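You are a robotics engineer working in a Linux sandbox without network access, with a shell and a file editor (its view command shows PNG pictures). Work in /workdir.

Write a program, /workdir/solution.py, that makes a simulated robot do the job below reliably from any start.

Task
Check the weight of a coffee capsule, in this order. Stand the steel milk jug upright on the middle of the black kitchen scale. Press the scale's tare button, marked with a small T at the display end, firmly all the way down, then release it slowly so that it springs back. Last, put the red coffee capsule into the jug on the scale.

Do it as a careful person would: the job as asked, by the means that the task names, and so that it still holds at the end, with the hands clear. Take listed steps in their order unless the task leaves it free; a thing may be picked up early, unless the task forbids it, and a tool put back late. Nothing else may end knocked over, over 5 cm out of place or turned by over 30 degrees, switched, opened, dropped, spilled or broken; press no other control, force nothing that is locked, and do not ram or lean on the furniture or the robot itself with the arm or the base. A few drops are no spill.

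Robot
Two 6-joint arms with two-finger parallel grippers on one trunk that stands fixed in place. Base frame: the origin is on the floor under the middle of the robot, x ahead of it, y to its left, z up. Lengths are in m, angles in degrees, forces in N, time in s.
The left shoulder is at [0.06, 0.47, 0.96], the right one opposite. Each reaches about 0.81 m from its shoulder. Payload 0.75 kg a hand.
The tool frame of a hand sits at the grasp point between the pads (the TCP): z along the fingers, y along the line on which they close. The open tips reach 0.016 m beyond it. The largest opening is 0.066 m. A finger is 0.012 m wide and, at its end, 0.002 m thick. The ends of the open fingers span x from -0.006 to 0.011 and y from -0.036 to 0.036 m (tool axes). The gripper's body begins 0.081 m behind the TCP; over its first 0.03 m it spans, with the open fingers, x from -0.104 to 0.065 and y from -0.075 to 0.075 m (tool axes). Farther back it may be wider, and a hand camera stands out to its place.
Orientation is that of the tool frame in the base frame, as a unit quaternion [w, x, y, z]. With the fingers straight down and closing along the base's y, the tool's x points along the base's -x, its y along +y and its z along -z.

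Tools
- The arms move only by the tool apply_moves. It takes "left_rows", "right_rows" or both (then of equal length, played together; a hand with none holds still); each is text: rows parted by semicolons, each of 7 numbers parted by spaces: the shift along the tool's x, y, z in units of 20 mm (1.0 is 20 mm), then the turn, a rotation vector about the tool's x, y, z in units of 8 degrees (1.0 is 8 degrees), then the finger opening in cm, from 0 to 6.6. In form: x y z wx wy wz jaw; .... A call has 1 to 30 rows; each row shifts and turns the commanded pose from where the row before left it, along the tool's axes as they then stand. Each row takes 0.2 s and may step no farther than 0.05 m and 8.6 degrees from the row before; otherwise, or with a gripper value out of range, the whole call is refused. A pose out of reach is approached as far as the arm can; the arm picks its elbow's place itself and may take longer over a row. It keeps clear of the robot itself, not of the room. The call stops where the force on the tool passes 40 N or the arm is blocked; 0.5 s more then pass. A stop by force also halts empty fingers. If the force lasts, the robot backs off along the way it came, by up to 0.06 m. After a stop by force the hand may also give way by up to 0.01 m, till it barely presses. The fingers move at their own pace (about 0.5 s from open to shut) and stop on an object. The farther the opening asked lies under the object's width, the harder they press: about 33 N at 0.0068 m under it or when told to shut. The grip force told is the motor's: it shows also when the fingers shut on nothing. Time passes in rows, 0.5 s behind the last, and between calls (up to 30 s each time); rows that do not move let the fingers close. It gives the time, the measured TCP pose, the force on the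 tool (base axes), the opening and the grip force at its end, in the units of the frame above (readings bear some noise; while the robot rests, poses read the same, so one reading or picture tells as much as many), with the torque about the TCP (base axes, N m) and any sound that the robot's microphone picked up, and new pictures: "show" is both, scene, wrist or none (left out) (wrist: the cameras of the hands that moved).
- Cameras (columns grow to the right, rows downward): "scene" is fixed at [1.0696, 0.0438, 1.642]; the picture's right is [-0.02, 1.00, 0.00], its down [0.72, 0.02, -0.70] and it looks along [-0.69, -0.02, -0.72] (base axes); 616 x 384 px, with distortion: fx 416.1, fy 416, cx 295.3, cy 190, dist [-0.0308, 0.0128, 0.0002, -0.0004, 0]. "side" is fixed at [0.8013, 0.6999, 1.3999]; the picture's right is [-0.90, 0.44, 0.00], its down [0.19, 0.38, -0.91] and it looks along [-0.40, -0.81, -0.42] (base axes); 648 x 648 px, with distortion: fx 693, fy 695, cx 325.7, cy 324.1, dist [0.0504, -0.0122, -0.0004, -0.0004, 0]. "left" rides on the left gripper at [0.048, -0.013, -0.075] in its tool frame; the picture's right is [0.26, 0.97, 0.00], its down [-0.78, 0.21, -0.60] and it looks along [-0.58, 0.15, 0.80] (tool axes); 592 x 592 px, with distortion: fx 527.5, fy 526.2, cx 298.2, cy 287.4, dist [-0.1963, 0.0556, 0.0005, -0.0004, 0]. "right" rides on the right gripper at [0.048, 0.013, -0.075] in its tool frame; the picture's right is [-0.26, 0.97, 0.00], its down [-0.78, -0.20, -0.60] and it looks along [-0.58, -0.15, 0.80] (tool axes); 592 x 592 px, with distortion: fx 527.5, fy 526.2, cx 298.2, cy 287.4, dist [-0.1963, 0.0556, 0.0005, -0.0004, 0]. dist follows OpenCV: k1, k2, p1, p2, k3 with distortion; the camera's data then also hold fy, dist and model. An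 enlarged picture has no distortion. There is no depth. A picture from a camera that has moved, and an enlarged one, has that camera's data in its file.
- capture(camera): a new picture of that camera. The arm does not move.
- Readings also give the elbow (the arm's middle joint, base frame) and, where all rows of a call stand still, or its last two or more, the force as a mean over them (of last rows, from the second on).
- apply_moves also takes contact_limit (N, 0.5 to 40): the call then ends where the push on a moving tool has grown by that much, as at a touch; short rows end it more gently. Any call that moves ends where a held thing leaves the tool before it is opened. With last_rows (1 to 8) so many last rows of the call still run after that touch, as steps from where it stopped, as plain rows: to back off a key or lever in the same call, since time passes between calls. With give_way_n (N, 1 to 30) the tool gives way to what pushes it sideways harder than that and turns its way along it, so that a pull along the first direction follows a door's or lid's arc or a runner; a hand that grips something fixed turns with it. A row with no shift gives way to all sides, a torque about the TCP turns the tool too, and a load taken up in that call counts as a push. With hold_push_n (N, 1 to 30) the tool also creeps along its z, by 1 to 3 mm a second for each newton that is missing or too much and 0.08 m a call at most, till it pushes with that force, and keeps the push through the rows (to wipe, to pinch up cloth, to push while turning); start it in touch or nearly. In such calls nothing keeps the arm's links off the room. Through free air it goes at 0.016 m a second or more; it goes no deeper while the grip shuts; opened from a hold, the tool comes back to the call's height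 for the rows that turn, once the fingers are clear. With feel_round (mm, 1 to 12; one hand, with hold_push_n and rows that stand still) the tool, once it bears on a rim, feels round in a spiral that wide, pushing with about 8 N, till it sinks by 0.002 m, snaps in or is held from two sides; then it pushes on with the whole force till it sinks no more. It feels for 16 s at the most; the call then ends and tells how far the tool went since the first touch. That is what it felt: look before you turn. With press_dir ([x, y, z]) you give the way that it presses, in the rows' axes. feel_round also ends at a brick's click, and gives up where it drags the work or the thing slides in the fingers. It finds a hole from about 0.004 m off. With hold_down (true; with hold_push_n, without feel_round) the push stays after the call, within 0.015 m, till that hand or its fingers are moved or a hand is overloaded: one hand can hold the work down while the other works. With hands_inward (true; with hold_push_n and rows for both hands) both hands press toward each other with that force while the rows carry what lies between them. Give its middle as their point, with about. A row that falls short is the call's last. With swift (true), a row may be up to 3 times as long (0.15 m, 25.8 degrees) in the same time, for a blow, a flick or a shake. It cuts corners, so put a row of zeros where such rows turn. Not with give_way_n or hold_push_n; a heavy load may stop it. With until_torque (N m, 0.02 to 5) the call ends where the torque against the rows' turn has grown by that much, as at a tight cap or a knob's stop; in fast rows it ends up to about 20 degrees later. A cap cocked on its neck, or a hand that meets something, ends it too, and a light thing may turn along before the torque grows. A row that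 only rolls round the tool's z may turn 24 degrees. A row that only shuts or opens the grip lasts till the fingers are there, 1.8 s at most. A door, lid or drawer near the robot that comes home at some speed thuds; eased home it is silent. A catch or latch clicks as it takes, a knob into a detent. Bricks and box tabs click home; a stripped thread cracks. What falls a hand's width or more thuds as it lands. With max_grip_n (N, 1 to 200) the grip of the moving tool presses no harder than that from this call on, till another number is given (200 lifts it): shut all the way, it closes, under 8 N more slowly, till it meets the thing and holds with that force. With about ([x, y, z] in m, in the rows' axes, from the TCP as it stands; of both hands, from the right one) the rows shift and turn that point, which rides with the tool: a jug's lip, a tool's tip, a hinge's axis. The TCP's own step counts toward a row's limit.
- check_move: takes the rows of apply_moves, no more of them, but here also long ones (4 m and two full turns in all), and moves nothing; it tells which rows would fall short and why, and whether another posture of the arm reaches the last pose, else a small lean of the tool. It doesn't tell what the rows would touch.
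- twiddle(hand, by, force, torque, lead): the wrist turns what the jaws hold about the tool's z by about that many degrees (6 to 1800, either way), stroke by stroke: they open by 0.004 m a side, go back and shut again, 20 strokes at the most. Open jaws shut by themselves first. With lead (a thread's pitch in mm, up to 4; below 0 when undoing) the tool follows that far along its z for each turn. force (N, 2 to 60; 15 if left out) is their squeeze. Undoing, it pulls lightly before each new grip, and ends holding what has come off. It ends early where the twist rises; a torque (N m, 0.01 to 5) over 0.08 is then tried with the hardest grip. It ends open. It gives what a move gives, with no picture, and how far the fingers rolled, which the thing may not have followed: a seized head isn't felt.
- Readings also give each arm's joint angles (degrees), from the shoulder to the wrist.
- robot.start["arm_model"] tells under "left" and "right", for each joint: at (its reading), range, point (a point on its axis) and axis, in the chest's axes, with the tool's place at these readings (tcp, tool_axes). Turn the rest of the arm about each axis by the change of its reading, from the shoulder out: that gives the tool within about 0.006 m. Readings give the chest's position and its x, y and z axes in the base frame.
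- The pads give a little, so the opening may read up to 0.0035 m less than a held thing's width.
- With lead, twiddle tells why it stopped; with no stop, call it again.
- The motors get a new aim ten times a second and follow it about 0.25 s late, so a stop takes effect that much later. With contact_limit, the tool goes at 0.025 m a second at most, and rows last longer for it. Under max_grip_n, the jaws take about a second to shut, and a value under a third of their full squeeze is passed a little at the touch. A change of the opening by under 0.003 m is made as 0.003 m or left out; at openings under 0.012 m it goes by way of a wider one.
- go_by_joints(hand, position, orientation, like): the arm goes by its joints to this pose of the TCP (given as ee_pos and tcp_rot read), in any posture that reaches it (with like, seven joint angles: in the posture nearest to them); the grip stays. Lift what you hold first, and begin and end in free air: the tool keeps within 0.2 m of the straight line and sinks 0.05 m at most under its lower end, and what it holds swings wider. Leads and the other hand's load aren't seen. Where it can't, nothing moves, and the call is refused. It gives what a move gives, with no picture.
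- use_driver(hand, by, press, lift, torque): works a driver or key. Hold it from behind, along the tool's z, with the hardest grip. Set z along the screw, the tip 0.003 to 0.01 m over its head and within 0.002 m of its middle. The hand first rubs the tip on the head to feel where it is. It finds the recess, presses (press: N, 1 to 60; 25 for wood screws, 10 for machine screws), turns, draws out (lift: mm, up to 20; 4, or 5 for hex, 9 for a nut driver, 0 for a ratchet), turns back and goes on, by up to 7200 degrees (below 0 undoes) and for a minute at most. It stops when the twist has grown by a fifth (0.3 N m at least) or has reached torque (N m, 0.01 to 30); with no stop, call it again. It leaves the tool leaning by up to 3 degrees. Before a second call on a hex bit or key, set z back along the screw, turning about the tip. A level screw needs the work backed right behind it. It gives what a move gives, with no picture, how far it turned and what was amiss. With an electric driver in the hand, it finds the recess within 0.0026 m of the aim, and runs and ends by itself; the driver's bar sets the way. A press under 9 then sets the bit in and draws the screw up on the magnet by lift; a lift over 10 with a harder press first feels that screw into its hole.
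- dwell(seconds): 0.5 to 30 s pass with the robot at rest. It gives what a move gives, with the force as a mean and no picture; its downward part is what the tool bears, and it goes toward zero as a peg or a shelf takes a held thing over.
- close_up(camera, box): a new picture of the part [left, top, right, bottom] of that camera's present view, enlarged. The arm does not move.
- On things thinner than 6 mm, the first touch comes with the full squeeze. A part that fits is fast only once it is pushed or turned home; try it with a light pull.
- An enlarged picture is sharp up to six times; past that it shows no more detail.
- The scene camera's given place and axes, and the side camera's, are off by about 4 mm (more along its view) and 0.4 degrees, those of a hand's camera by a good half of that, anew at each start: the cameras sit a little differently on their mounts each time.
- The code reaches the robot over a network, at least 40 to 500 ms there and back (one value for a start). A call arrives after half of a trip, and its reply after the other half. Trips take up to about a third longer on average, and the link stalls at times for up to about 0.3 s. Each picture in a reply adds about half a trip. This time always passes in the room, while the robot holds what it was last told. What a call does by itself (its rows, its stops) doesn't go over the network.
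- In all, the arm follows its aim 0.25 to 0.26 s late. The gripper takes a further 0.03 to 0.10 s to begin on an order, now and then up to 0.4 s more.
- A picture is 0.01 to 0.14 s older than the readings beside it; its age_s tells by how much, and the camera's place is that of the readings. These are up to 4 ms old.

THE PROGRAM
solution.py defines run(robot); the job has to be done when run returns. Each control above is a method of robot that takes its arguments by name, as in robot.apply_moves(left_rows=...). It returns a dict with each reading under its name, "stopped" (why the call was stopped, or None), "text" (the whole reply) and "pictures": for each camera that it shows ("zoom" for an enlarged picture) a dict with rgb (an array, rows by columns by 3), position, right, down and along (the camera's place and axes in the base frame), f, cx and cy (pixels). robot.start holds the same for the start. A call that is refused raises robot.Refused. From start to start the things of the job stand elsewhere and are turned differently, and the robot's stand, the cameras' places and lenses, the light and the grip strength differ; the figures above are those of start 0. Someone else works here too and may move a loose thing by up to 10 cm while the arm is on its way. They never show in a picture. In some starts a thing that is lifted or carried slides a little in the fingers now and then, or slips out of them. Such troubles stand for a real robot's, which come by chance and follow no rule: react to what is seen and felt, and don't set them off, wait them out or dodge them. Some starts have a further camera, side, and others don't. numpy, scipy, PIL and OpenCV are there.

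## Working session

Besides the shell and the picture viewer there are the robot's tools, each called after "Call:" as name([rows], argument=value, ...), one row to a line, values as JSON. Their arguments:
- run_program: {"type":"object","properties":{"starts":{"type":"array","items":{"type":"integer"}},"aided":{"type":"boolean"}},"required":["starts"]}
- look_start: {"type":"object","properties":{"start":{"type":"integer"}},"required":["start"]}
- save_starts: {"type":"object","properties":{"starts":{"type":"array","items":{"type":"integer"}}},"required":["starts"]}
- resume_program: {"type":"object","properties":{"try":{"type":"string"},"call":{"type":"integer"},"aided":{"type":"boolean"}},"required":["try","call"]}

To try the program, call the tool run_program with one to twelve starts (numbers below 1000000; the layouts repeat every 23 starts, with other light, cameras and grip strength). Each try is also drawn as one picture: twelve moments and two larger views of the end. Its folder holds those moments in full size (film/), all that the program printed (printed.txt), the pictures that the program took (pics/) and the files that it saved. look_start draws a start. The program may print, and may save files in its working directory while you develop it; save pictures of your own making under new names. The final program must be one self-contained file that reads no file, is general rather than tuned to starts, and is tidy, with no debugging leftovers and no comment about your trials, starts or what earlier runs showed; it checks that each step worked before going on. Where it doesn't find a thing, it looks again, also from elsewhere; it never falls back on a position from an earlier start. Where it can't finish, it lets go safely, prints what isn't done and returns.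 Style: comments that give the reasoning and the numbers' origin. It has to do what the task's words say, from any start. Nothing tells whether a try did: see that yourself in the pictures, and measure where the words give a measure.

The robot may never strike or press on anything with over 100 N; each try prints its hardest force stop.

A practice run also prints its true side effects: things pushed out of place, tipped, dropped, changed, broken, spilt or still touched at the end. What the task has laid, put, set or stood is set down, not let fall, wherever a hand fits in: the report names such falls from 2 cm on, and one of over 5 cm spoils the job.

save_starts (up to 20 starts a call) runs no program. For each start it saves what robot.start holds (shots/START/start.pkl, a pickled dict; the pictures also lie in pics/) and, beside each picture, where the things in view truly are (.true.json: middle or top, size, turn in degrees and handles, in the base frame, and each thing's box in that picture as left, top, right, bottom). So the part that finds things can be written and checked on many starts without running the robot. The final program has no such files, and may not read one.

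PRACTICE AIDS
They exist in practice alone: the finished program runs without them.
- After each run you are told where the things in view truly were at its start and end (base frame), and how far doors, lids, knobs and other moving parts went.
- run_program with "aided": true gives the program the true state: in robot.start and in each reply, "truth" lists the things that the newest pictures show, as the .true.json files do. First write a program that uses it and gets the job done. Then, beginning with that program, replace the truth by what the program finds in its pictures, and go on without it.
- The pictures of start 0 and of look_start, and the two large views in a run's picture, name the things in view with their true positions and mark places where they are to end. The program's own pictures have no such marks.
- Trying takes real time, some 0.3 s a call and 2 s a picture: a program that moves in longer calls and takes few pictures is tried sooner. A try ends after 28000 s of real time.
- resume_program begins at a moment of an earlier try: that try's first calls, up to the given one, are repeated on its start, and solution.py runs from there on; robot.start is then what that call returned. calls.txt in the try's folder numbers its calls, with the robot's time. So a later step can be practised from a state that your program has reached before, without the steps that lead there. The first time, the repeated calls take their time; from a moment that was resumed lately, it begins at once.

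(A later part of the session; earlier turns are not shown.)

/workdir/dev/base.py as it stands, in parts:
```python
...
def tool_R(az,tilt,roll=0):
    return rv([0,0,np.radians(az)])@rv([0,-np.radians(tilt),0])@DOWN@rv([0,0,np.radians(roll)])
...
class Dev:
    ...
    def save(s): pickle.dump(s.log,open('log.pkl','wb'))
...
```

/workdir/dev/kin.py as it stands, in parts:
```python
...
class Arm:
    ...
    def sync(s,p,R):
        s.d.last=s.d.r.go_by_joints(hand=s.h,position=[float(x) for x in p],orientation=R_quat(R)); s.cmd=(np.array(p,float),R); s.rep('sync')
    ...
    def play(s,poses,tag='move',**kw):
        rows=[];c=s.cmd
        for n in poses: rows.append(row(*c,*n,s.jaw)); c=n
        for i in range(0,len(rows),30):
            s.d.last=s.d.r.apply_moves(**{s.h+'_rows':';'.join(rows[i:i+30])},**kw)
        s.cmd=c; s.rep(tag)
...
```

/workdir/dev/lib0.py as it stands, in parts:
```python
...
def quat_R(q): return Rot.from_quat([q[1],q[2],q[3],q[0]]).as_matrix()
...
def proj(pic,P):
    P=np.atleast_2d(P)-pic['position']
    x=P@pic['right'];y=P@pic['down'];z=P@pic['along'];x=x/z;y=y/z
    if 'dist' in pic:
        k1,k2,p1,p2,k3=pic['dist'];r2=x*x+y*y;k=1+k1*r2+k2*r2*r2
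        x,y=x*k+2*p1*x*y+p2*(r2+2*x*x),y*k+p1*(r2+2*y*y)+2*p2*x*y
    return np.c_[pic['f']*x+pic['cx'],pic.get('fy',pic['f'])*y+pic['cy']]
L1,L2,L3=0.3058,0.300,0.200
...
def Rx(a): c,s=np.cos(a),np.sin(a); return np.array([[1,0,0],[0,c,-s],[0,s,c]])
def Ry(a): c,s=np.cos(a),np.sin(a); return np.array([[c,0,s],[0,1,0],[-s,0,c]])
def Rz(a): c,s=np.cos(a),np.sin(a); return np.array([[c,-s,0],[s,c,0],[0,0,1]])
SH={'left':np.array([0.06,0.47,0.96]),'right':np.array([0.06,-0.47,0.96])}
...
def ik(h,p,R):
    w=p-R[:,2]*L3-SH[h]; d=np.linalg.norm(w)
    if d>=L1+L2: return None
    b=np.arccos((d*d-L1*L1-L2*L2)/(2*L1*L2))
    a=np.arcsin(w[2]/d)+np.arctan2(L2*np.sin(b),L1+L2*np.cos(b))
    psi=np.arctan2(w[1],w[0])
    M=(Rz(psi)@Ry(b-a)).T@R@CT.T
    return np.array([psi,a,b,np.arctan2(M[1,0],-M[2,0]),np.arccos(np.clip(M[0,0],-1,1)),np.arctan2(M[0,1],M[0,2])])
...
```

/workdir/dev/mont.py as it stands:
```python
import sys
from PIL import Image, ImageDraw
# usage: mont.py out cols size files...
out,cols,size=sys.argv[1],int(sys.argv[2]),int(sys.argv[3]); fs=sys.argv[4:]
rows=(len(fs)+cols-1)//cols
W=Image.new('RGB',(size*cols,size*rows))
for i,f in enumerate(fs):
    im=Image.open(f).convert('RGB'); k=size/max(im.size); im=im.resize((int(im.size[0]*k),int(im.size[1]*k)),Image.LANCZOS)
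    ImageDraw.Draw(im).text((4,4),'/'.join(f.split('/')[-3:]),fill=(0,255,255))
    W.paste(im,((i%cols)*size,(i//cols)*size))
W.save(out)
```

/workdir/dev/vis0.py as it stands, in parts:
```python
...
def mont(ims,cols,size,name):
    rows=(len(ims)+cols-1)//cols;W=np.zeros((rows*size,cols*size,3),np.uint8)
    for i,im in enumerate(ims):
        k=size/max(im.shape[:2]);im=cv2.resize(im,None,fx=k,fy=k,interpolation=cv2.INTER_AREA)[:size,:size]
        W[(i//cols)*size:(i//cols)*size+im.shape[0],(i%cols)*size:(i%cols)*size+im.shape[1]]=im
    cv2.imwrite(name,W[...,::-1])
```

```bash
cd /workdir; cat runs/006*/out.txt
```

```text
sync right [  0.   98.2  79.3   0.  108.9   0. ] dq [ 0.35 -1.33 -0.24  0.01  0.29  0.12] dp [ 4.   1.5 -4.4] F [10.2, 1.0, 12.4] None
steps down
[  2.   -2.4 -27.8] [-0.02 -2.54 -0.16 -0.31  0.42  0.46]
[  2.4  -2.4 -26.3] [-0.04 -2.6  -0.49 -0.19  0.62  0.23]
[  2.2  -2.2 -27.2] [-0.02 -2.61 -0.38 -0.26  0.59  0.25]
[  1.9  -2.  -28. ] [-0.06 -2.6  -0.23 -0.11  0.56  0.13]
[  2.   -2.2 -26.3] [-0.03 -2.52 -0.35 -0.24  0.55  0.36]
[  1.8  -1.7 -27.9] [-0.03 -2.56 -0.19 -0.12  0.55  0.16]
[  1.9  -1.9 -26.6] [-0.05 -2.6  -0.48 -0.15  0.76  0.24]
[  1.3  -1.6 -28.9] [-0.06 -2.48  0.14 -0.06  0.32  0.04]
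[  1.4  -1.8 -27.7] [-0.07 -2.52 -0.13 -0.08  0.51  0.12]
[  1.5  -1.8 -26.4] [-0.03 -2.5  -0.35 -0.28  0.66  0.29]
still
[  1.5  -1.8 -26.4] [-0.03 -2.5  -0.35 -0.28  0.66  0.29]
[  1.4  -1.7 -26.3] [-0.04 -2.4  -0.15 -0.18  0.49  0.2 ]
[  1.4  -1.6 -26.3] [-0.03 -2.39 -0.13 -0.18  0.47  0.2 ]
[  1.3  -1.6 -26.2] [-0.04 -2.37 -0.11 -0.18  0.48  0.2 ]
4 rows down
[  1.2  -1.4 -25. ] [-0.04 -2.35 -0.32 -0.19  0.7   0.14]
[  1.2  -1.6 -23.2] [-0.02 -2.29 -0.5  -0.35  0.77  0.39]
[  1.3  -1.6 -22.3] [-0.05 -2.25 -0.54 -0.22  0.74  0.22]
[  1.5  -1.6 -20.5] [ 0.   -2.18 -0.72 -0.41  0.8   0.52]
[  0.9  -1.2 -21.7] [-0.05 -2.11 -0.37 -0.14  0.62  0.17]
[  1.3  -1.1 -18.2] [ 0.01 -2.03 -0.86 -0.38  0.99  0.47]
comp
[ 2.25  0.09 -2.62] [ 1.55 -0.61 -4.22] [ 1.45 -0.61 -4.22]
[ 0.44 -0.95  0.1 ] [ 0.74 -0.35 -1.9 ] [ 0.24  0.45 -3.6 ]
[ 0.67 -0.58 -5.19] [ 0.47 -0.48 -5.19] [ 0.47 -0.48 -4.79]
[ 1.37 -0.81 -3.84] [ 1.37 -1.01 -4.04] [ 0.67 -0.81 -4.04]
[1.21 0.05 0.9 ] [-0.29  0.75 -3.4 ] [ 0.31  0.05 -2.7 ]
[-0.1   0.18 -0.19] [0.8  0.28 0.41] [ 0.6  -0.02 -0.59]
[ 1.3   1.03 -4.41] [-0.1   0.43  2.39] [0.2  0.13 0.29]
[ 0.89 -0.16 -2.52] [ 1.09  0.34 -3.02] [ 0.09 -1.56 -3.32]
comp
[ 1.55 -0.34 -0.04] [ 1.25  0.16 -2.84] [-0.35  0.66 -4.04]
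[ 0.89 -0.52 -5.7 ] [ 0.79  0.28 -5.6 ] [ 0.69 -1.32 -5.5 ]
[ 0.72 -1.68 -0.5 ] [ 1.32 -0.68 -3.3 ] [ 1.42 -0.38 -3.2 ]
[ 1.   -0.49 -3.22] [ 2.    0.61 -4.42] [ 1.5   0.41 -5.22]
[ 0.01 -1.26 -4.28] [-0.29 -1.56 -4.28] [ 1.61  1.34 -4.18]
[ 1.73 -0.94 -1.28] [ 1.23 -0.54 -3.98] [ 0.73  0.06 -0.58]
[-0.99 -1.9  -1.8 ] [ 0.61 -0.2  -5.9 ] [ 0.21 -1.3  -2.5 ]
[ 1.52 -0.33 -4.49] [ 0.12 -0.83 -5.09] [ 0.72  0.07 -3.69]
dither
[ 0.46 -1.89 -3.5 ] [0.46 1.01 1.1 ] [ 0.66 -0.39  2.8 ]
[ 2.69 -2.85 -6.37] [-1.61  3.45  3.23] [-0.21 -1.25  2.03]
[ 0.46 -0.85  0.24] [ 2.06  1.25 -2.96] [-1.94 -1.85  0.44]
[ 2.36 -1.5  -1.26] [-0.64  1.2  -0.96] [-0.44 -0.2  -1.66]
[ 0.28 -0.91 -6.67] [1.58 0.69 5.13] [-1.22 -2.01 -2.27]
[ 0.1  -1.27 -2.86] [-0.2  -0.17 -2.16] [0.1  0.23 4.14]
[ 1.14 -1.78 -4.45] [0.04 0.02 2.35] [-0.26  2.42 -1.05]
[ 2.39 -0.02 -3.87] [-0.01 -1.92  1.23] [-0.91  0.18 -0.47]
```

```bash
cd /workdir/dev; cat > stiff.py <<'E'
from lib0 import *
import glob
np.set_printoptions(linewidth=200,suppress=True,precision=2)
def axes(h,q):
    R=Rz(q[0]);A=[np.array([0,0,1.]),-R[:,1]];O=[SH[h],SH[h]];R=R@Ry(-q[1]);p=SH[h]+R[:,0]*L1
    A.append(R[:,1]);O.append(p);R=R@Ry(q[2]);p=p+R[:,0]*L2;A.append(R[:,0]);O.append(p);R=R@Rx(q[3]);A.append(R[:,1]);O.append(p);R=R@Ry(q[4]);A.append(R[:,0]);O.append(p)
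    return np.array(A),np.array(O)
D=[]
for k,f in enumerate(sorted(glob.glob('../runs/005_*/log.pkl'))):
    L=pickle.load(open(f,'rb')); prev={}
    for e in L[1:]:
        tag,r,h,cmd=e
        p,R=np.array(r[h+'_ee_pos']),quat_R(r[h+'_tcp_rot'])
        qm=ik(h,p,R); qc=ik(h,*cmd); A,O=axes(h,qm)
        tau=np.cross(A,p-O)@np.array(r[h+'_ft_force'])+A@np.array(r[h+'_wrist_torque'])
        D.append((qc-qm,tau,np.cos(qm[1]),np.cos(qm[1]-qm[2]),R[:2,2]@[np.cos(qm[0]),np.sin(qm[0])],np.sign(qm-prev.get(h,qm))*(abs(qm-prev.get(h,qm))>.02)));prev[h]=qm
lag=np.array([d[0] for d in D]);tau=np.array([d[1] for d in D]);G=np.array([[1,*d[2:5]] for d in D]);sg=np.array([d[5] for d in D])
for j in range(6):
    X=np.c_[tau[:,j],G];c=np.linalg.lstsq(X,lag[:,j],rcond=None)[0]
    m=sg[:,j]!=0
    print(j,'kp %.0f'%(-1/c[0]),np.degrees(c[1:]),'sd',np.degrees((lag[:,j]-X@c).std()).round(2),'fric Nm',(-tau[m,j]*sg[m,j]).mean().round(2),(-tau[m,j]*sg[m,j]).std().round(2))
E
python3 stiff.py
```

```text
0 kp 3517 [-0.57 -0.01  0.67 -0.19] sd 0.25 fric Nm 0.06 0.96
1 kp -771 [-2.51 -1.4   3.84  1.31] sd 0.94 fric Nm -1.11 1.65
2 kp 517 [ 2.8  -0.36 -3.1  -0.1 ] sd 0.43 fric Nm 5.17 1.48
3 kp -229 [ 1.69 -0.02 -1.77  0.19] sd 0.42 fric Nm -0.05 0.32
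4 kp -1101 [ 0.21  0.32 -0.3  -0.25] sd 0.39 fric Nm -2.36 2.81
5 kp 44 [-2.19  0.06  2.21 -0.01] sd 0.4 fric Nm 0.02 0.05
```

```bash
cd /workdir/dev; cat > geo.py <<'E'
from vis0 import *
L=pickle.load(open('../runs/004_start0/log.pkl','rb'))
Z=[e for e in L if e[0].startswith('zoom')]
def plane(pic,o,a,b,ha,hb,res,grid=0.01):
    u=np.arange(-ha,ha,res);v=np.arange(hb,-hb,-res)
    X,Y=np.meshgrid(u,v); P=np.array(o)+X.reshape(-1,1)*a+Y.reshape(-1,1)*b
    uv=proj(pic,P).astype(np.float32).reshape(*X.shape,2)
    im=cv2.remap(pic['rgb'],uv[...,0],uv[...,1],cv2.INTER_CUBIC)
    for x in np.arange(-10,11)*grid:
        for y in np.arange(-10,11)*grid: cv2.circle(im,(int((x+ha)/res),int((hb-y)/res)),2 if x or y else 4,(0,255,255),-1)
    return im
h=Rz(np.radians(-67));e=np.eye(3)
pic=lambda i:Z[i][1]['pictures']['zoom']
ims=[plane(pic(1),[.419,-.116,.991],h[:,0],h[:,1],.075,.075,.00025),plane(pic(1),[.419,-.116,.945],h[:,0],e[2],.075,.075,.00025),
 plane(pic(0),[.419,-.116,.991],h[:,0],h[:,1],.075,.075,.00025)]
# fingers
for i,T in ((7,None),(9,None)):
    r=Z[i][2];R=quat_R(r['left_tcp_rot']);p=np.array(r['left_ee_pos'])
    a=R[:,0] if i==7 else R[:,1]
    ims.append(plane(pic(i),p-R[:,2]*.06,a,-R[:,2],.12,.12,.0004))
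d=np.array([.556,-.076,.913])-pic(2)['position'];d[2]=0;d/=np.linalg.norm(d)
ims.append(plane(pic(2),[.556,-.076,.91],np.array([d[1],-d[0],0]),e[2],.03,.03,.0001,.005))
mont(ims,3,600,'m0.png')
E
python3 geo.py
```

```text
(no output)
```

View /workdir/dev/m0.png

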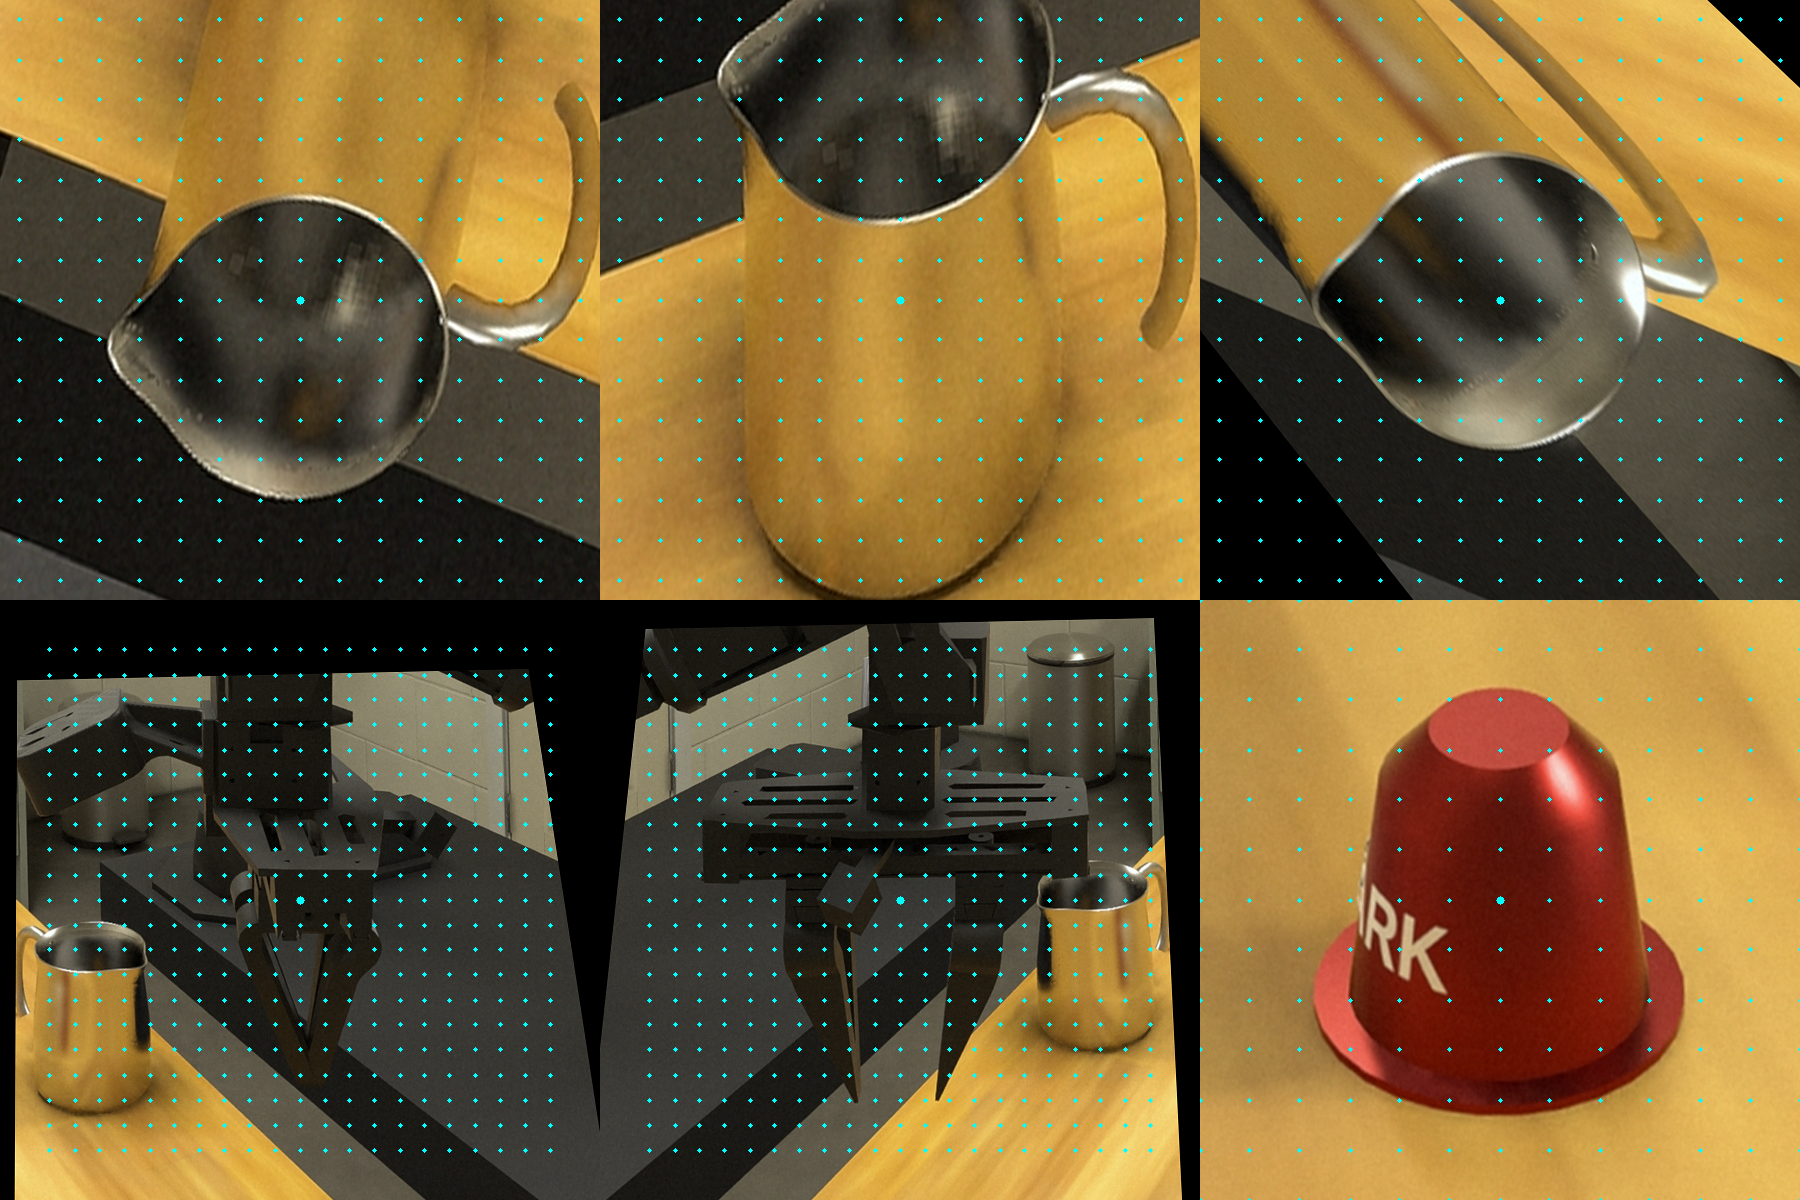

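```bash
cd /workdir; cat dev/base.py dev/kin.py > solution.py; cat >> solution.py <<'E'
import sys
def run(robot):
    sys.stdout=open('out.txt','w'); np.set_printoptions(linewidth=200,suppress=True,precision=2)
    d=Dev(robot); S=robot.start
    A=Arm(d,'left'); B=Arm(d,'right')
    A.sync([0.3,0.47,1.16],tool_R(0,0)); B.sync([0.42,-0.44,1.02],tool_R(0,-12))
    for j in (0.066,0.048,0.03,0.014):
        B.jaw=j; B.play([B.cmd]*4,'finger',show='wrist')
    B.sync([0.3,-0.47,1.16],tool_R(0,0))
    A.sync([0.42,0.2,1.06],tool_R(-30,-12))
    for j in (0.066,0.048,0.03,0.014):
        A.jaw=j; A.play([A.cmd]*4,'finger',show='wrist')
    d.save(); sys.stdout.close(); sys.stdout=sys.__stdout__
E
```

```text
(no output)
```

Call:
run_program(starts=[0,12], aided=true)

```text
start 0: the program ran to its end; ended at 24 s after 12 calls; force stops 0; side effects: none; picture: runs/007_start0/film.png
truly, at the start (base frame, m): milk pitcher middle [0.426, -0.132, 0.945], turned -67.0 degrees; kitchen scale pan top [0.673, 0.18, 0.918], turned -90.0 degrees; kitchen scale tare button middle [0.569, 0.125, 0.919], slid to -0.0 (shut 0.0, open 0.002); coffee capsule middle [0.556, -0.076, 0.913], turned 91.0 degrees
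truly, at the end (base frame, m): milk pitcher middle [0.426, -0.132, 0.945], turned -67.0 degrees; kitchen scale pan top [0.673, 0.18, 0.918], turned -90.0 degrees; kitchen scale tare button middle [0.569, 0.125, 0.919], slid to -0.0 (shut 0.0, open 0.002); coffee capsule middle [0.556, -0.076, 0.913], turned 91.0 degrees; kitchen scale middle [0.655, 0.18, 0.909], turned -90.0 degrees; saucer middle [0.665, -0.12, 0.91], turned -90.0 degrees
truly, parts that move: kitchen scale tare button slides from 0 (shut) to 2 (open) mm: -0 at the start, -0 to -0 on the way, -0 at the end

start 12: the program ran to its end; ended at 20 s after 12 calls; force stops 0; side effects: none; picture: runs/007_start12/film.png
truly, at the start (base frame, m): milk pitcher middle [0.459, -0.115, 0.945], turned 146.0 degrees; kitchen scale pan top [0.692, 0.18, 0.918], turned -90.0 degrees; kitchen scale tare button middle [0.588, 0.125, 0.919], slid to -0.0 (shut 0.0, open 0.002); coffee capsule middle [0.506, 0.001, 0.913], turned 61.0 degrees
truly, at the end (base frame, m): milk pitcher middle [0.459, -0.115, 0.945], turned 146.0 degrees; kitchen scale pan top [0.692, 0.18, 0.918], turned -90.0 degrees; kitchen scale tare button middle [0.588, 0.125, 0.919], slid to -0.0 (shut 0.0, open 0.002); coffee capsule middle [0.506, 0.001, 0.913], turned 61.0 degrees; kitchen scale middle [0.674, 0.18, 0.909], turned -90.0 degrees; saucer middle [0.684, -0.12, 0.91], turned -90.0 degrees
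truly, parts that move: kitchen scale tare button slides from 0 (shut) to 2 (open) mm: -0 at the start, -0 to -0 on the way, -0 at the end
```

```bash
cd /workdir; python3 dev/mont.py dev/m0.png 4 444 $(ls runs/007_start12/pics/*_right.png | tail -4) $(ls runs/007_start12/pics/*_left.png | tail -4)
```

```text
(no output)
```

View /workdir/dev/m0.png

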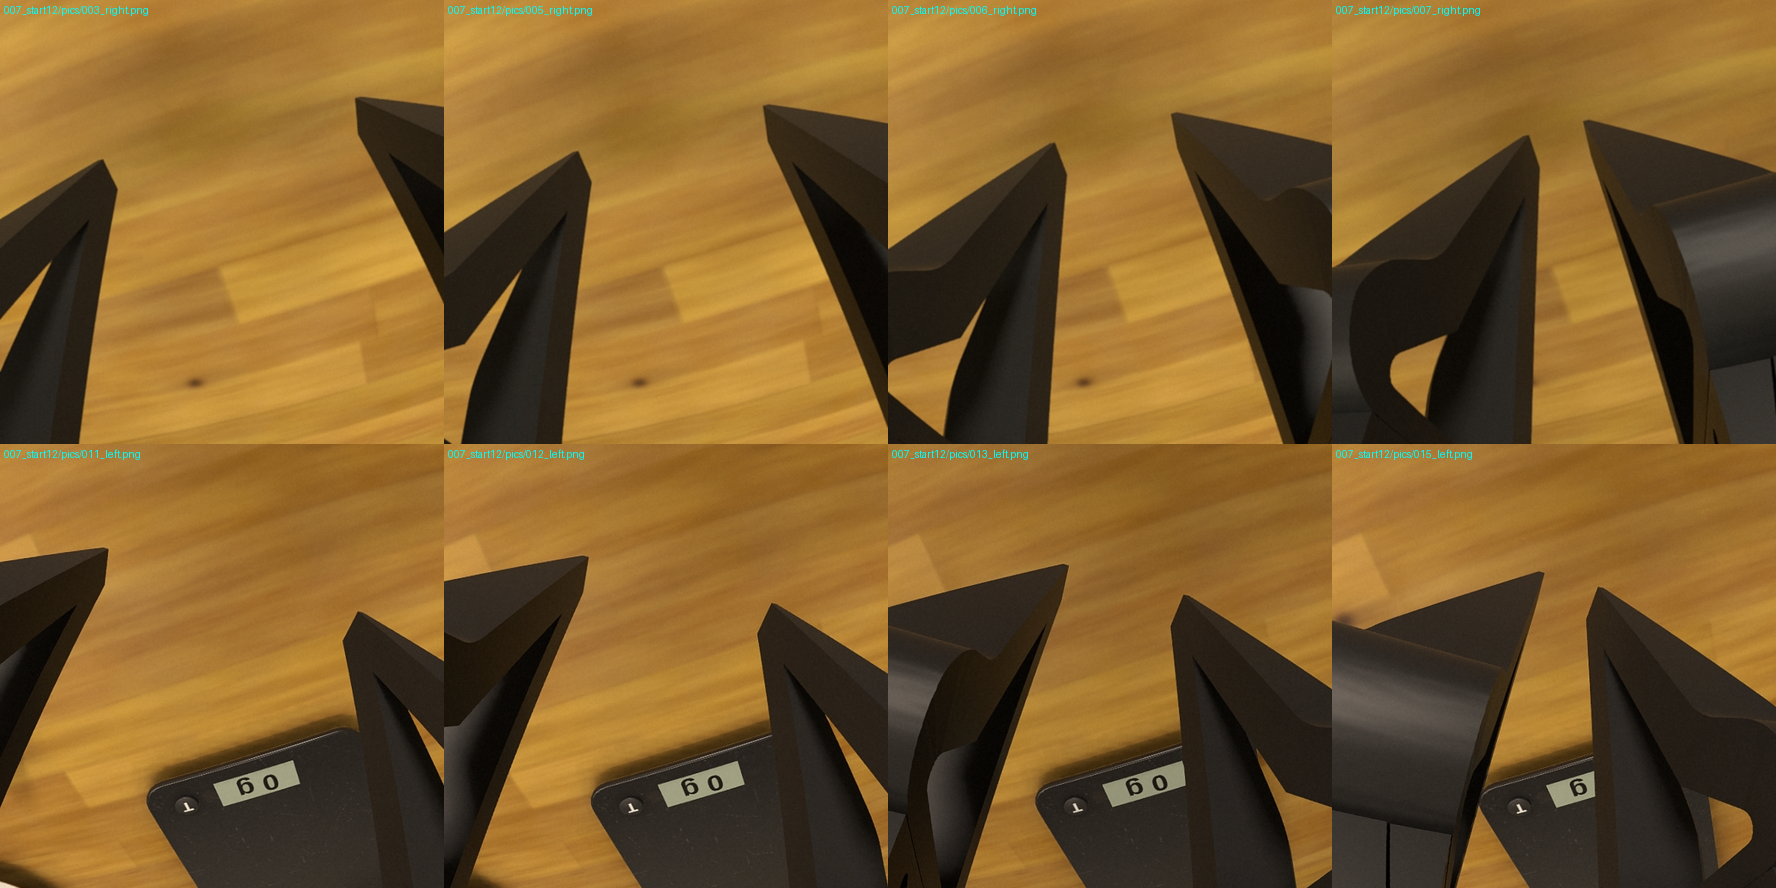

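```bash
cd /workdir; ls; ls dev runs; wc -l dev/*.py; cat dev/base.py dev/kin.py
```

```text
dev
pics
runs
shots
solution.py
start0
dev:
base.py
err.pkl
err.py
err2.py
err3.py
err4.py
fric.py
fric2.py
geo.py
kin.py
lib0.py
m0.png
m1.png
mont.py
rect.py
stiff.py
summ.py
summ2.py
vis0.py

runs:
003_start0
004_start0
005_start0
005_start10
005_start3
005_start5
006_start3
007_start0
007_start12
   43 dev/base.py
   25 dev/err.py
   32 dev/err2.py
   15 dev/err3.py
   32 dev/err4.py
   30 dev/fric.py
   22 dev/fric2.py
   23 dev/geo.py
   47 dev/kin.py
   90 dev/lib0.py
   11 dev/mont.py
   22 dev/rect.py
   21 dev/stiff.py
   15 dev/summ.py
   14 dev/summ2.py
   72 dev/vis0.py
  514 total
import numpy as np, pickle, cv2
from scipy.spatial.transform import Rotation as Rot
def quat_R(q): return Rot.from_quat([q[1],q[2],q[3],q[0]]).as_matrix()
def R_quat(R):
    q=Rot.from_matrix(R).as_quat(); return [float(q[3]),float(q[0]),float(q[1]),float(q[2])]
def rv(v): return Rot.from_rotvec(v).as_matrix()
def lg(R): return Rot.from_matrix(R).as_rotvec()
DOWN=np.diag([-1.,1,-1])
def tool_R(az,tilt,roll=0):
    return rv([0,0,np.radians(az)])@rv([0,-np.radians(tilt),0])@DOWN@rv([0,0,np.radians(roll)])
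def rows_to(p0,R0,p1,R1,jaw,step=0.03,turn=6):
    w=lg(R0.T@R1)
    n=max(1,int(np.ceil(max(np.linalg.norm(p1-p0)/step,np.degrees(np.linalg.norm(w))/turn))))
    out=[];R=R0
    for i in range(n):
        d=R.T@(p1-p0)/n/0.02
        out.append(' '.join('%.4f'%x for x in [*d,*(np.degrees(w)/n/8),jaw*100]))
        R=R@rv(w/n)
    return out
class Dev:
    def __init__(s,robot):
        s.r=robot; s.last=robot.start; s.log=[('start',robot.start)]
    def pose(s,h): return np.array(s.last[h+'_ee_pos']),quat_R(s.last[h+'_tcp_rot'])
    def go(s,h,p,R,jaw,step=0.03,**kw):
        p0,R0=s.pose(h)
        rows=rows_to(p0,R0,np.array(p,float),R,jaw,step)
        for i in range(0,len(rows),30):
            s.last=s.r.apply_moves(**{h+'_rows':';'.join(rows[i:i+30])},**kw)
        p1,R1=s.pose(h)
        print(h,'go',np.round(p,4),'err mm',np.round((p1-p)*1000,1),'deg',np.round(np.degrees(lg(R1@R.T)),1),'F',s.last[h+'_ft_force'],'open',s.last[h+'_opening'],s.last['stopped'],s.last['clock'])
        s.log.append(('go',s.last))
    def cap(s,c,tag=''):
        r=s.r.capture(camera=c); s.log.append((f'cap {c} {tag}',r,s.last)); return r
    def zoom(s,c,box,tag=''):
        r=s.r.close_up(camera=c,box=[int(b) for b in box]); s.log.append((f'zoom {c} {tag}',r,s.last)); return r
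    def save(s): pickle.dump(s.log,open('log.pkl','wb'))
def proj(pic,P):
    P=np.atleast_2d(P)-pic['position']
    x=P@pic['right'];y=P@pic['down'];z=P@pic['along'];x=x/z;y=y/z
    if 'dist' in pic:
        k1,k2,p1,p2,k3=pic['dist'];r2=x*x+y*y;k=1+k1*r2+k2*r2*r2
        x,y=x*k+2*p1*x*y+p2*(r2+2*x*x),y*k+p1*(r2+2*y*y)+2*p2*x*y
    return np.c_[pic['f']*x+pic['cx'],pic.get('fy',pic['f'])*y+pic['cy']]
L1,L2,L3=0.3058,0.300,0.200
CT=np.array([[0,0,1.],[0,1,0],[-1,0,0]])
def Rx(a): c,s=np.cos(a),np.sin(a); return np.array([[1,0,0],[0,c,-s],[0,s,c]])
def Ry(a): c,s=np.cos(a),np.sin(a); return np.array([[c,0,s],[0,1,0],[-s,0,c]])
def Rz(a): c,s=np.cos(a),np.sin(a); return np.array([[c,-s,0],[s,c,0],[0,0,1]])
SH={'left':np.array([0.06,0.47,0.96]),'right':np.array([0.06,-0.47,0.96])}
def fk(h,q):
    R=Rz(q[0])@Ry(-q[1]); p=SH[h]+R[:,0]*L1
    R=R@Ry(q[2]); p=p+R[:,0]*L2
    R=R@Rx(q[3])@Ry(q[4])@Rx(q[5]); p=p+R[:,0]*L3
    return p,R@CT
def ik(h,p,R):
    w=p-R[:,2]*L3-SH[h]; d=np.linalg.norm(w)
    if d>=L1+L2: return None
    b=np.arccos((d*d-L1*L1-L2*L2)/(2*L1*L2))
    a=np.arcsin(w[2]/d)+np.arctan2(L2*np.sin(b),L1+L2*np.cos(b))
    psi=np.arctan2(w[1],w[0])
    M=(Rz(psi)@Ry(b-a)).T@R@CT.T
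    return np.array([psi,a,b,np.arctan2(M[1,0],-M[2,0]),np.arccos(np.clip(M[0,0],-1,1)),np.arctan2(M[0,1],M[0,2])])
def ok(q): 
    return q is not None and np.degrees(q[2])>18 and np.degrees(q[1])>11 and np.degrees(q[4])<122 and abs(np.degrees(q[5]))<171 and abs(np.degrees(q[3]))<150 and np.degrees(q[4])>12
def row(p0,R0,p1,R1,jaw):
    return ' '.join('%.5f'%x for x in [*(R0.T@(p1-p0)/0.02),*(np.degrees(lg(R0.T@R1))/8),jaw*100])
class Arm:
    def __init__(s,d,h): s.d=d; s.h=h; s.cmd=None; s.jaw=0.066
    def sync(s,p,R):
        s.d.last=s.d.r.go_by_joints(hand=s.h,position=[float(x) for x in p],orientation=R_quat(R)); s.cmd=(np.array(p,float),R); s.rep('sync')
    def rep(s,tag):
        p,R=s.d.pose(s.h); qm=ik(s.h,p,R); qc=ik(s.h,*s.cmd)
        print(tag,s.h,np.round(np.degrees(qc),1),'dq',None if qm is None else np.round(np.degrees(qm-qc),2),'dp',np.round((p-s.cmd[0])*1000,1),'F',s.d.last[s.h+'_ft_force'],s.d.last['stopped'])
        s.d.log.append((tag,s.d.last,s.h,s.cmd))
    def play(s,poses,tag='move',**kw):
        rows=[];c=s.cmd
        for n in poses: rows.append(row(*c,*n,s.jaw)); c=n
        for i in range(0,len(rows),30):
            s.d.last=s.d.r.apply_moves(**{s.h+'_rows':';'.join(rows[i:i+30])},**kw)
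        s.cmd=c; s.rep(tag)
    def joints(s,q1,tag='move',**kw):
        q0=ik(s.h,*s.cmd); n=1
        while True:
            P=[fk(s.h,q0+(q1-q0)*t) for t in np.linspace(0,1,n+1)]
            if all(np.linalg.norm(a[0]-b[0])<0.03 and np.linalg.norm(lg(a[1].T@b[1]))<np.radians(8) for a,b in zip(P,P[1:])): break
            n+=1
        s.play(P[1:],tag,**kw)
    def line(s,p1,R1,step=0.02,tag='line',**kw):
        p0,R0=s.cmd; w=lg(R0.T@R1); n=max(1,int(np.ceil(max(np.linalg.norm(p1-p0)/step,np.linalg.norm(w)/0.1))))
        s.play([(p0+(p1-p0)*t,R0@rv(w*t)) for t in np.linspace(0,1,n+1)[1:]],tag,**kw)
```

```bash
cd /workdir; cat dev/vis0.py; cat dev/mont.py; cat shots/0/pics/000_scene.true.json; cat shots/0/pics/000_scene.json 2>/dev/null; ls shots/0/pics
```

```text
from lib0 import *
from scipy.optimize import least_squares
np.set_printoptions(linewidth=200,suppress=True,precision=2)
def TT(R,p): T=np.eye(4);T[:3,:3]=R;T[:3,3]=p;return T
def inv(T): return TT(T[:3,:3].T,-T[:3,:3].T@T[:3,3])
def app(T,P): return P@T[:3,:3].T+T[:3,3]
def ex(v): return TT(rv(v[3:]),v[:3])
def lo(T): return np.r_[T[:3,3],lg(T[:3,:3])]
class View:
    def __init__(s,pic):
        s.rgb=pic['rgb']; U,_,V=np.linalg.svd(np.c_[pic['right'],pic['down'],pic['along']]); s.T=TT(U@V,pic['position'])
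        s.f=np.array([pic['f'],pic.get('fy',pic['f'])]); s.c=np.array([pic['cx'],pic['cy']]); s.dist=pic.get('dist',np.zeros(5))
        g=cv2.GaussianBlur(s.rgb.astype(np.float32),(0,0),0.8); r,gr,b=g[...,0],g[...,1],g[...,2]
        s.ch={'wood':(r-b)/(r+b+60),'lum':np.sqrt(g.mean(2)/255),'red':(r-gr)/(r+gr+60)}
        s.ok=np.ones(s.rgb.shape[:2],np.float32)
    def px(s,P):
        x,y=P[...,0]/P[...,2],P[...,1]/P[...,2];k1,k2,p1,p2,k3=s.dist;r2=x*x+y*y;k=1+k1*r2+k2*r2*r2
        return np.stack([x*k+2*p1*x*y+p2*(r2+2*x*x),y*k+p1*(r2+2*y*y)+2*p2*x*y],-1)*s.f+s.c
def samp(im,uv,b=0): return cv2.remap(im,uv[...,0].astype(np.float32),uv[...,1].astype(np.float32),cv2.INTER_LINEAR,borderValue=b)
def rrect(a,b,r,step):
    P=[];N=[]
    for k,(sx,sy) in enumerate([(1,1),(-1,1),(-1,-1),(1,-1)]):
        c=np.array([sx*(a-r),sy*(b-r)])
        if r>0:
            for t in (k+np.array([.2,.5,.8]))*np.pi/2:
                n=np.array([np.cos(t),np.sin(t)]);P.append(c+r*n);N.append(n)
        n=np.array([np.cos((k+1)*np.pi/2),np.sin((k+1)*np.pi/2)]);tt=np.array([-n[1],n[0]]);Ln=2*((a if k%2==0 else b)-r);m=int(Ln/step)
        for t in (np.arange(m)+.5)/m: P.append(c+r*n+tt*Ln*t);N.append(n)
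    return np.array(P),np.array(N)
GT=0.004
def scale_edges(eye):
    P,N=rrect(.11,.085,.02,.005); near=((eye[:2]-P)*N).sum(1)>0
    a=np.c_[P,np.where(near,.018-GT,.018)]
    P2,N2=rrect(.012,.03,0,.003); b=np.c_[P2+[-.0868,0],np.full(len(P2),.0181)]
    z=lambda N:np.c_[N,np.zeros(len(N))]
    tg=lambda N:np.c_[-N[:,1],N[:,0],np.zeros(len(N))]
    return [(a,tg(N),z(N),'wood',1),(b,tg(N2),z(N2),'lum',-1)]
def match(v,T,edges,reach):
    out=[]
    for P,Tg,N,ch,sg in edges:
        u=v.px(app(T,P));t=v.px(app(T,P+Tg*1e-4))-u;n=np.c_[t[:,1],-t[:,0]];n/=np.linalg.norm(n,axis=1)[:,None]+1e-12
        n*=np.sign(((v.px(app(T,P+N*1e-4))-u)*n).sum(1))[:,None]
        k=np.arange(-reach-1,reach+2);g=u[:,None]+k[None,:,None]*n[:,None]
        pr=samp(v.ch[ch],g);okk=samp(v.ok,g).min(1)>.5
        d=(pr[:,2:]-pr[:,:-2])*sg; i=np.clip(d.argmax(1),1,2*reach-1);r=np.arange(len(P))
        a,b,c=d[r,i-1],d[r,i],d[r,i+1];off=i-reach+np.clip(.5*(a-c)/np.minimum(a-2*b+c,-1e-6),-1,1)
        good=okk&(b>.06)
        out.append((P[good],n[good],(u+off[:,None]*n)[good],okk.sum()))
    return [np.concatenate([o[i] for o in out]) for i in range(3)]+[sum(o[3] for o in out)]
def fit(v,T,model,reaches,sig0=None):
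    T0=T.copy(); sig0=np.array([.05,.05,.05,.1,.1,.2]) if sig0 is None else sig0
    for reach in reaches:
        P,n,q,nv=match(v,T,model(inv(T)[:3,3]),reach)
        for it in range(6):
            u=v.px(app(T,P));r=((q-u)*n).sum(1)
            J=np.stack([((v.px(app(T@ex(e*1e-5),P))-u)*n).sum(1)/1e-5 for e in np.eye(6)],1)
            c=max(reach*.7**it*.5,.7);w=1/(1+(r/c)**2)**2/c**2
            H=J.T@(J*w[:,None]);W=np.diag(1/sig0**2)
            T=T@ex(np.linalg.solve(H+W,J.T@(w*r)-W@lo(inv(T0)@T)))
    return T,H,(abs(r)<1.5).sum(),nv,(P,n,q,r)
def draw(v,T,model,m=None):
    im=v.rgb.copy()
    for e in model(inv(T)[:3,3]):
        for u in v.px(app(T,e[0])):
            if abs(u).max()<5000: cv2.circle(im,tuple(np.round(u*8).astype(int)),12,(0,255,0),-1,shift=3)
    return im
def mont(ims,cols,size,name):
    rows=(len(ims)+cols-1)//cols;W=np.zeros((rows*size,cols*size,3),np.uint8)
    for i,im in enumerate(ims):
        k=size/max(im.shape[:2]);im=cv2.resize(im,None,fx=k,fy=k,interpolation=cv2.INTER_AREA)[:size,:size]
        W[(i//cols)*size:(i//cols)*size+im.shape[0],(i%cols)*size:(i%cols)*size+im.shape[1]]=im
    cv2.imwrite(name,W[...,::-1])
import sys
from PIL import Image, ImageDraw
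# usage: mont.py out cols size files...
out,cols,size=sys.argv[1],int(sys.argv[2]),int(sys.argv[3]); fs=sys.argv[4:]
rows=(len(fs)+cols-1)//cols
W=Image.new('RGB',(size*cols,size*rows))
for i,f in enumerate(fs):
    im=Image.open(f).convert('RGB'); k=size/max(im.size); im=im.resize((int(im.size[0]*k),int(im.size[1]*k)),Image.LANCZOS)
    ImageDraw.Draw(im).text((4,4),'/'.join(f.split('/')[-3:]),fill=(0,255,255))
    W.paste(im,((i%cols)*size,(i//cols)*size))
W.save(out)
{"time_s": 0.0, "things": [{"name": "milk pitcher", "centre": [0.426, -0.132, 0.945], "size": [0.113, 0.078, 0.091], "yaw": -67.0, "tilt": 0, "foot_top_z": [0.9, 0.991], "handles": [[0.445, -0.177, 0.955]], "box": [198, 167, 250, 217]}, {"name": "kitchen scale pan", "top": [0.673, 0.18, 0.918], "size": [0.146, 0.14], "yaw": -90.0}, {"name": "kitchen scale tare button", "centre": [0.569, 0.125, 0.919], "handles": [[0.569, 0.125, 0.921]], "moves": "slides", "axis": [0.0, 0.0, -1.0], "now": -0.0, "shut_open": [0.0, 0.002], "box": [335, 252, 345, 260]}, {"name": "coffee capsule", "centre": [0.556, -0.076, 0.913], "size": [0.037, 0.037, 0.026], "yaw": 91.0, "tilt": 0, "foot_top_z": [0.9, 0.926], "box": [236, 244, 253, 262]}]}{"position": [1.0696, 0.0438, 1.642], "right": [-0.0227, 0.9997, 0.0], "down": [0.7187, 0.0163, -0.6952], "along": [-0.695, -0.0158, -0.7188], "f": 416.1, "cx": 295.3, "cy": 190.0, "fy": 416.0, "dist": [-0.0308, 0.0128, 0.0002, -0.0004, 0], "model": "radial", "age_s": 0.028}000_left.json
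000_left.png
000_left.true.json
000_right.json
000_right.png
000_right.true.json
000_scene.json
000_scene.png
000_scene.true.json
000_side.json
000_side.png
000_side.true.json
```

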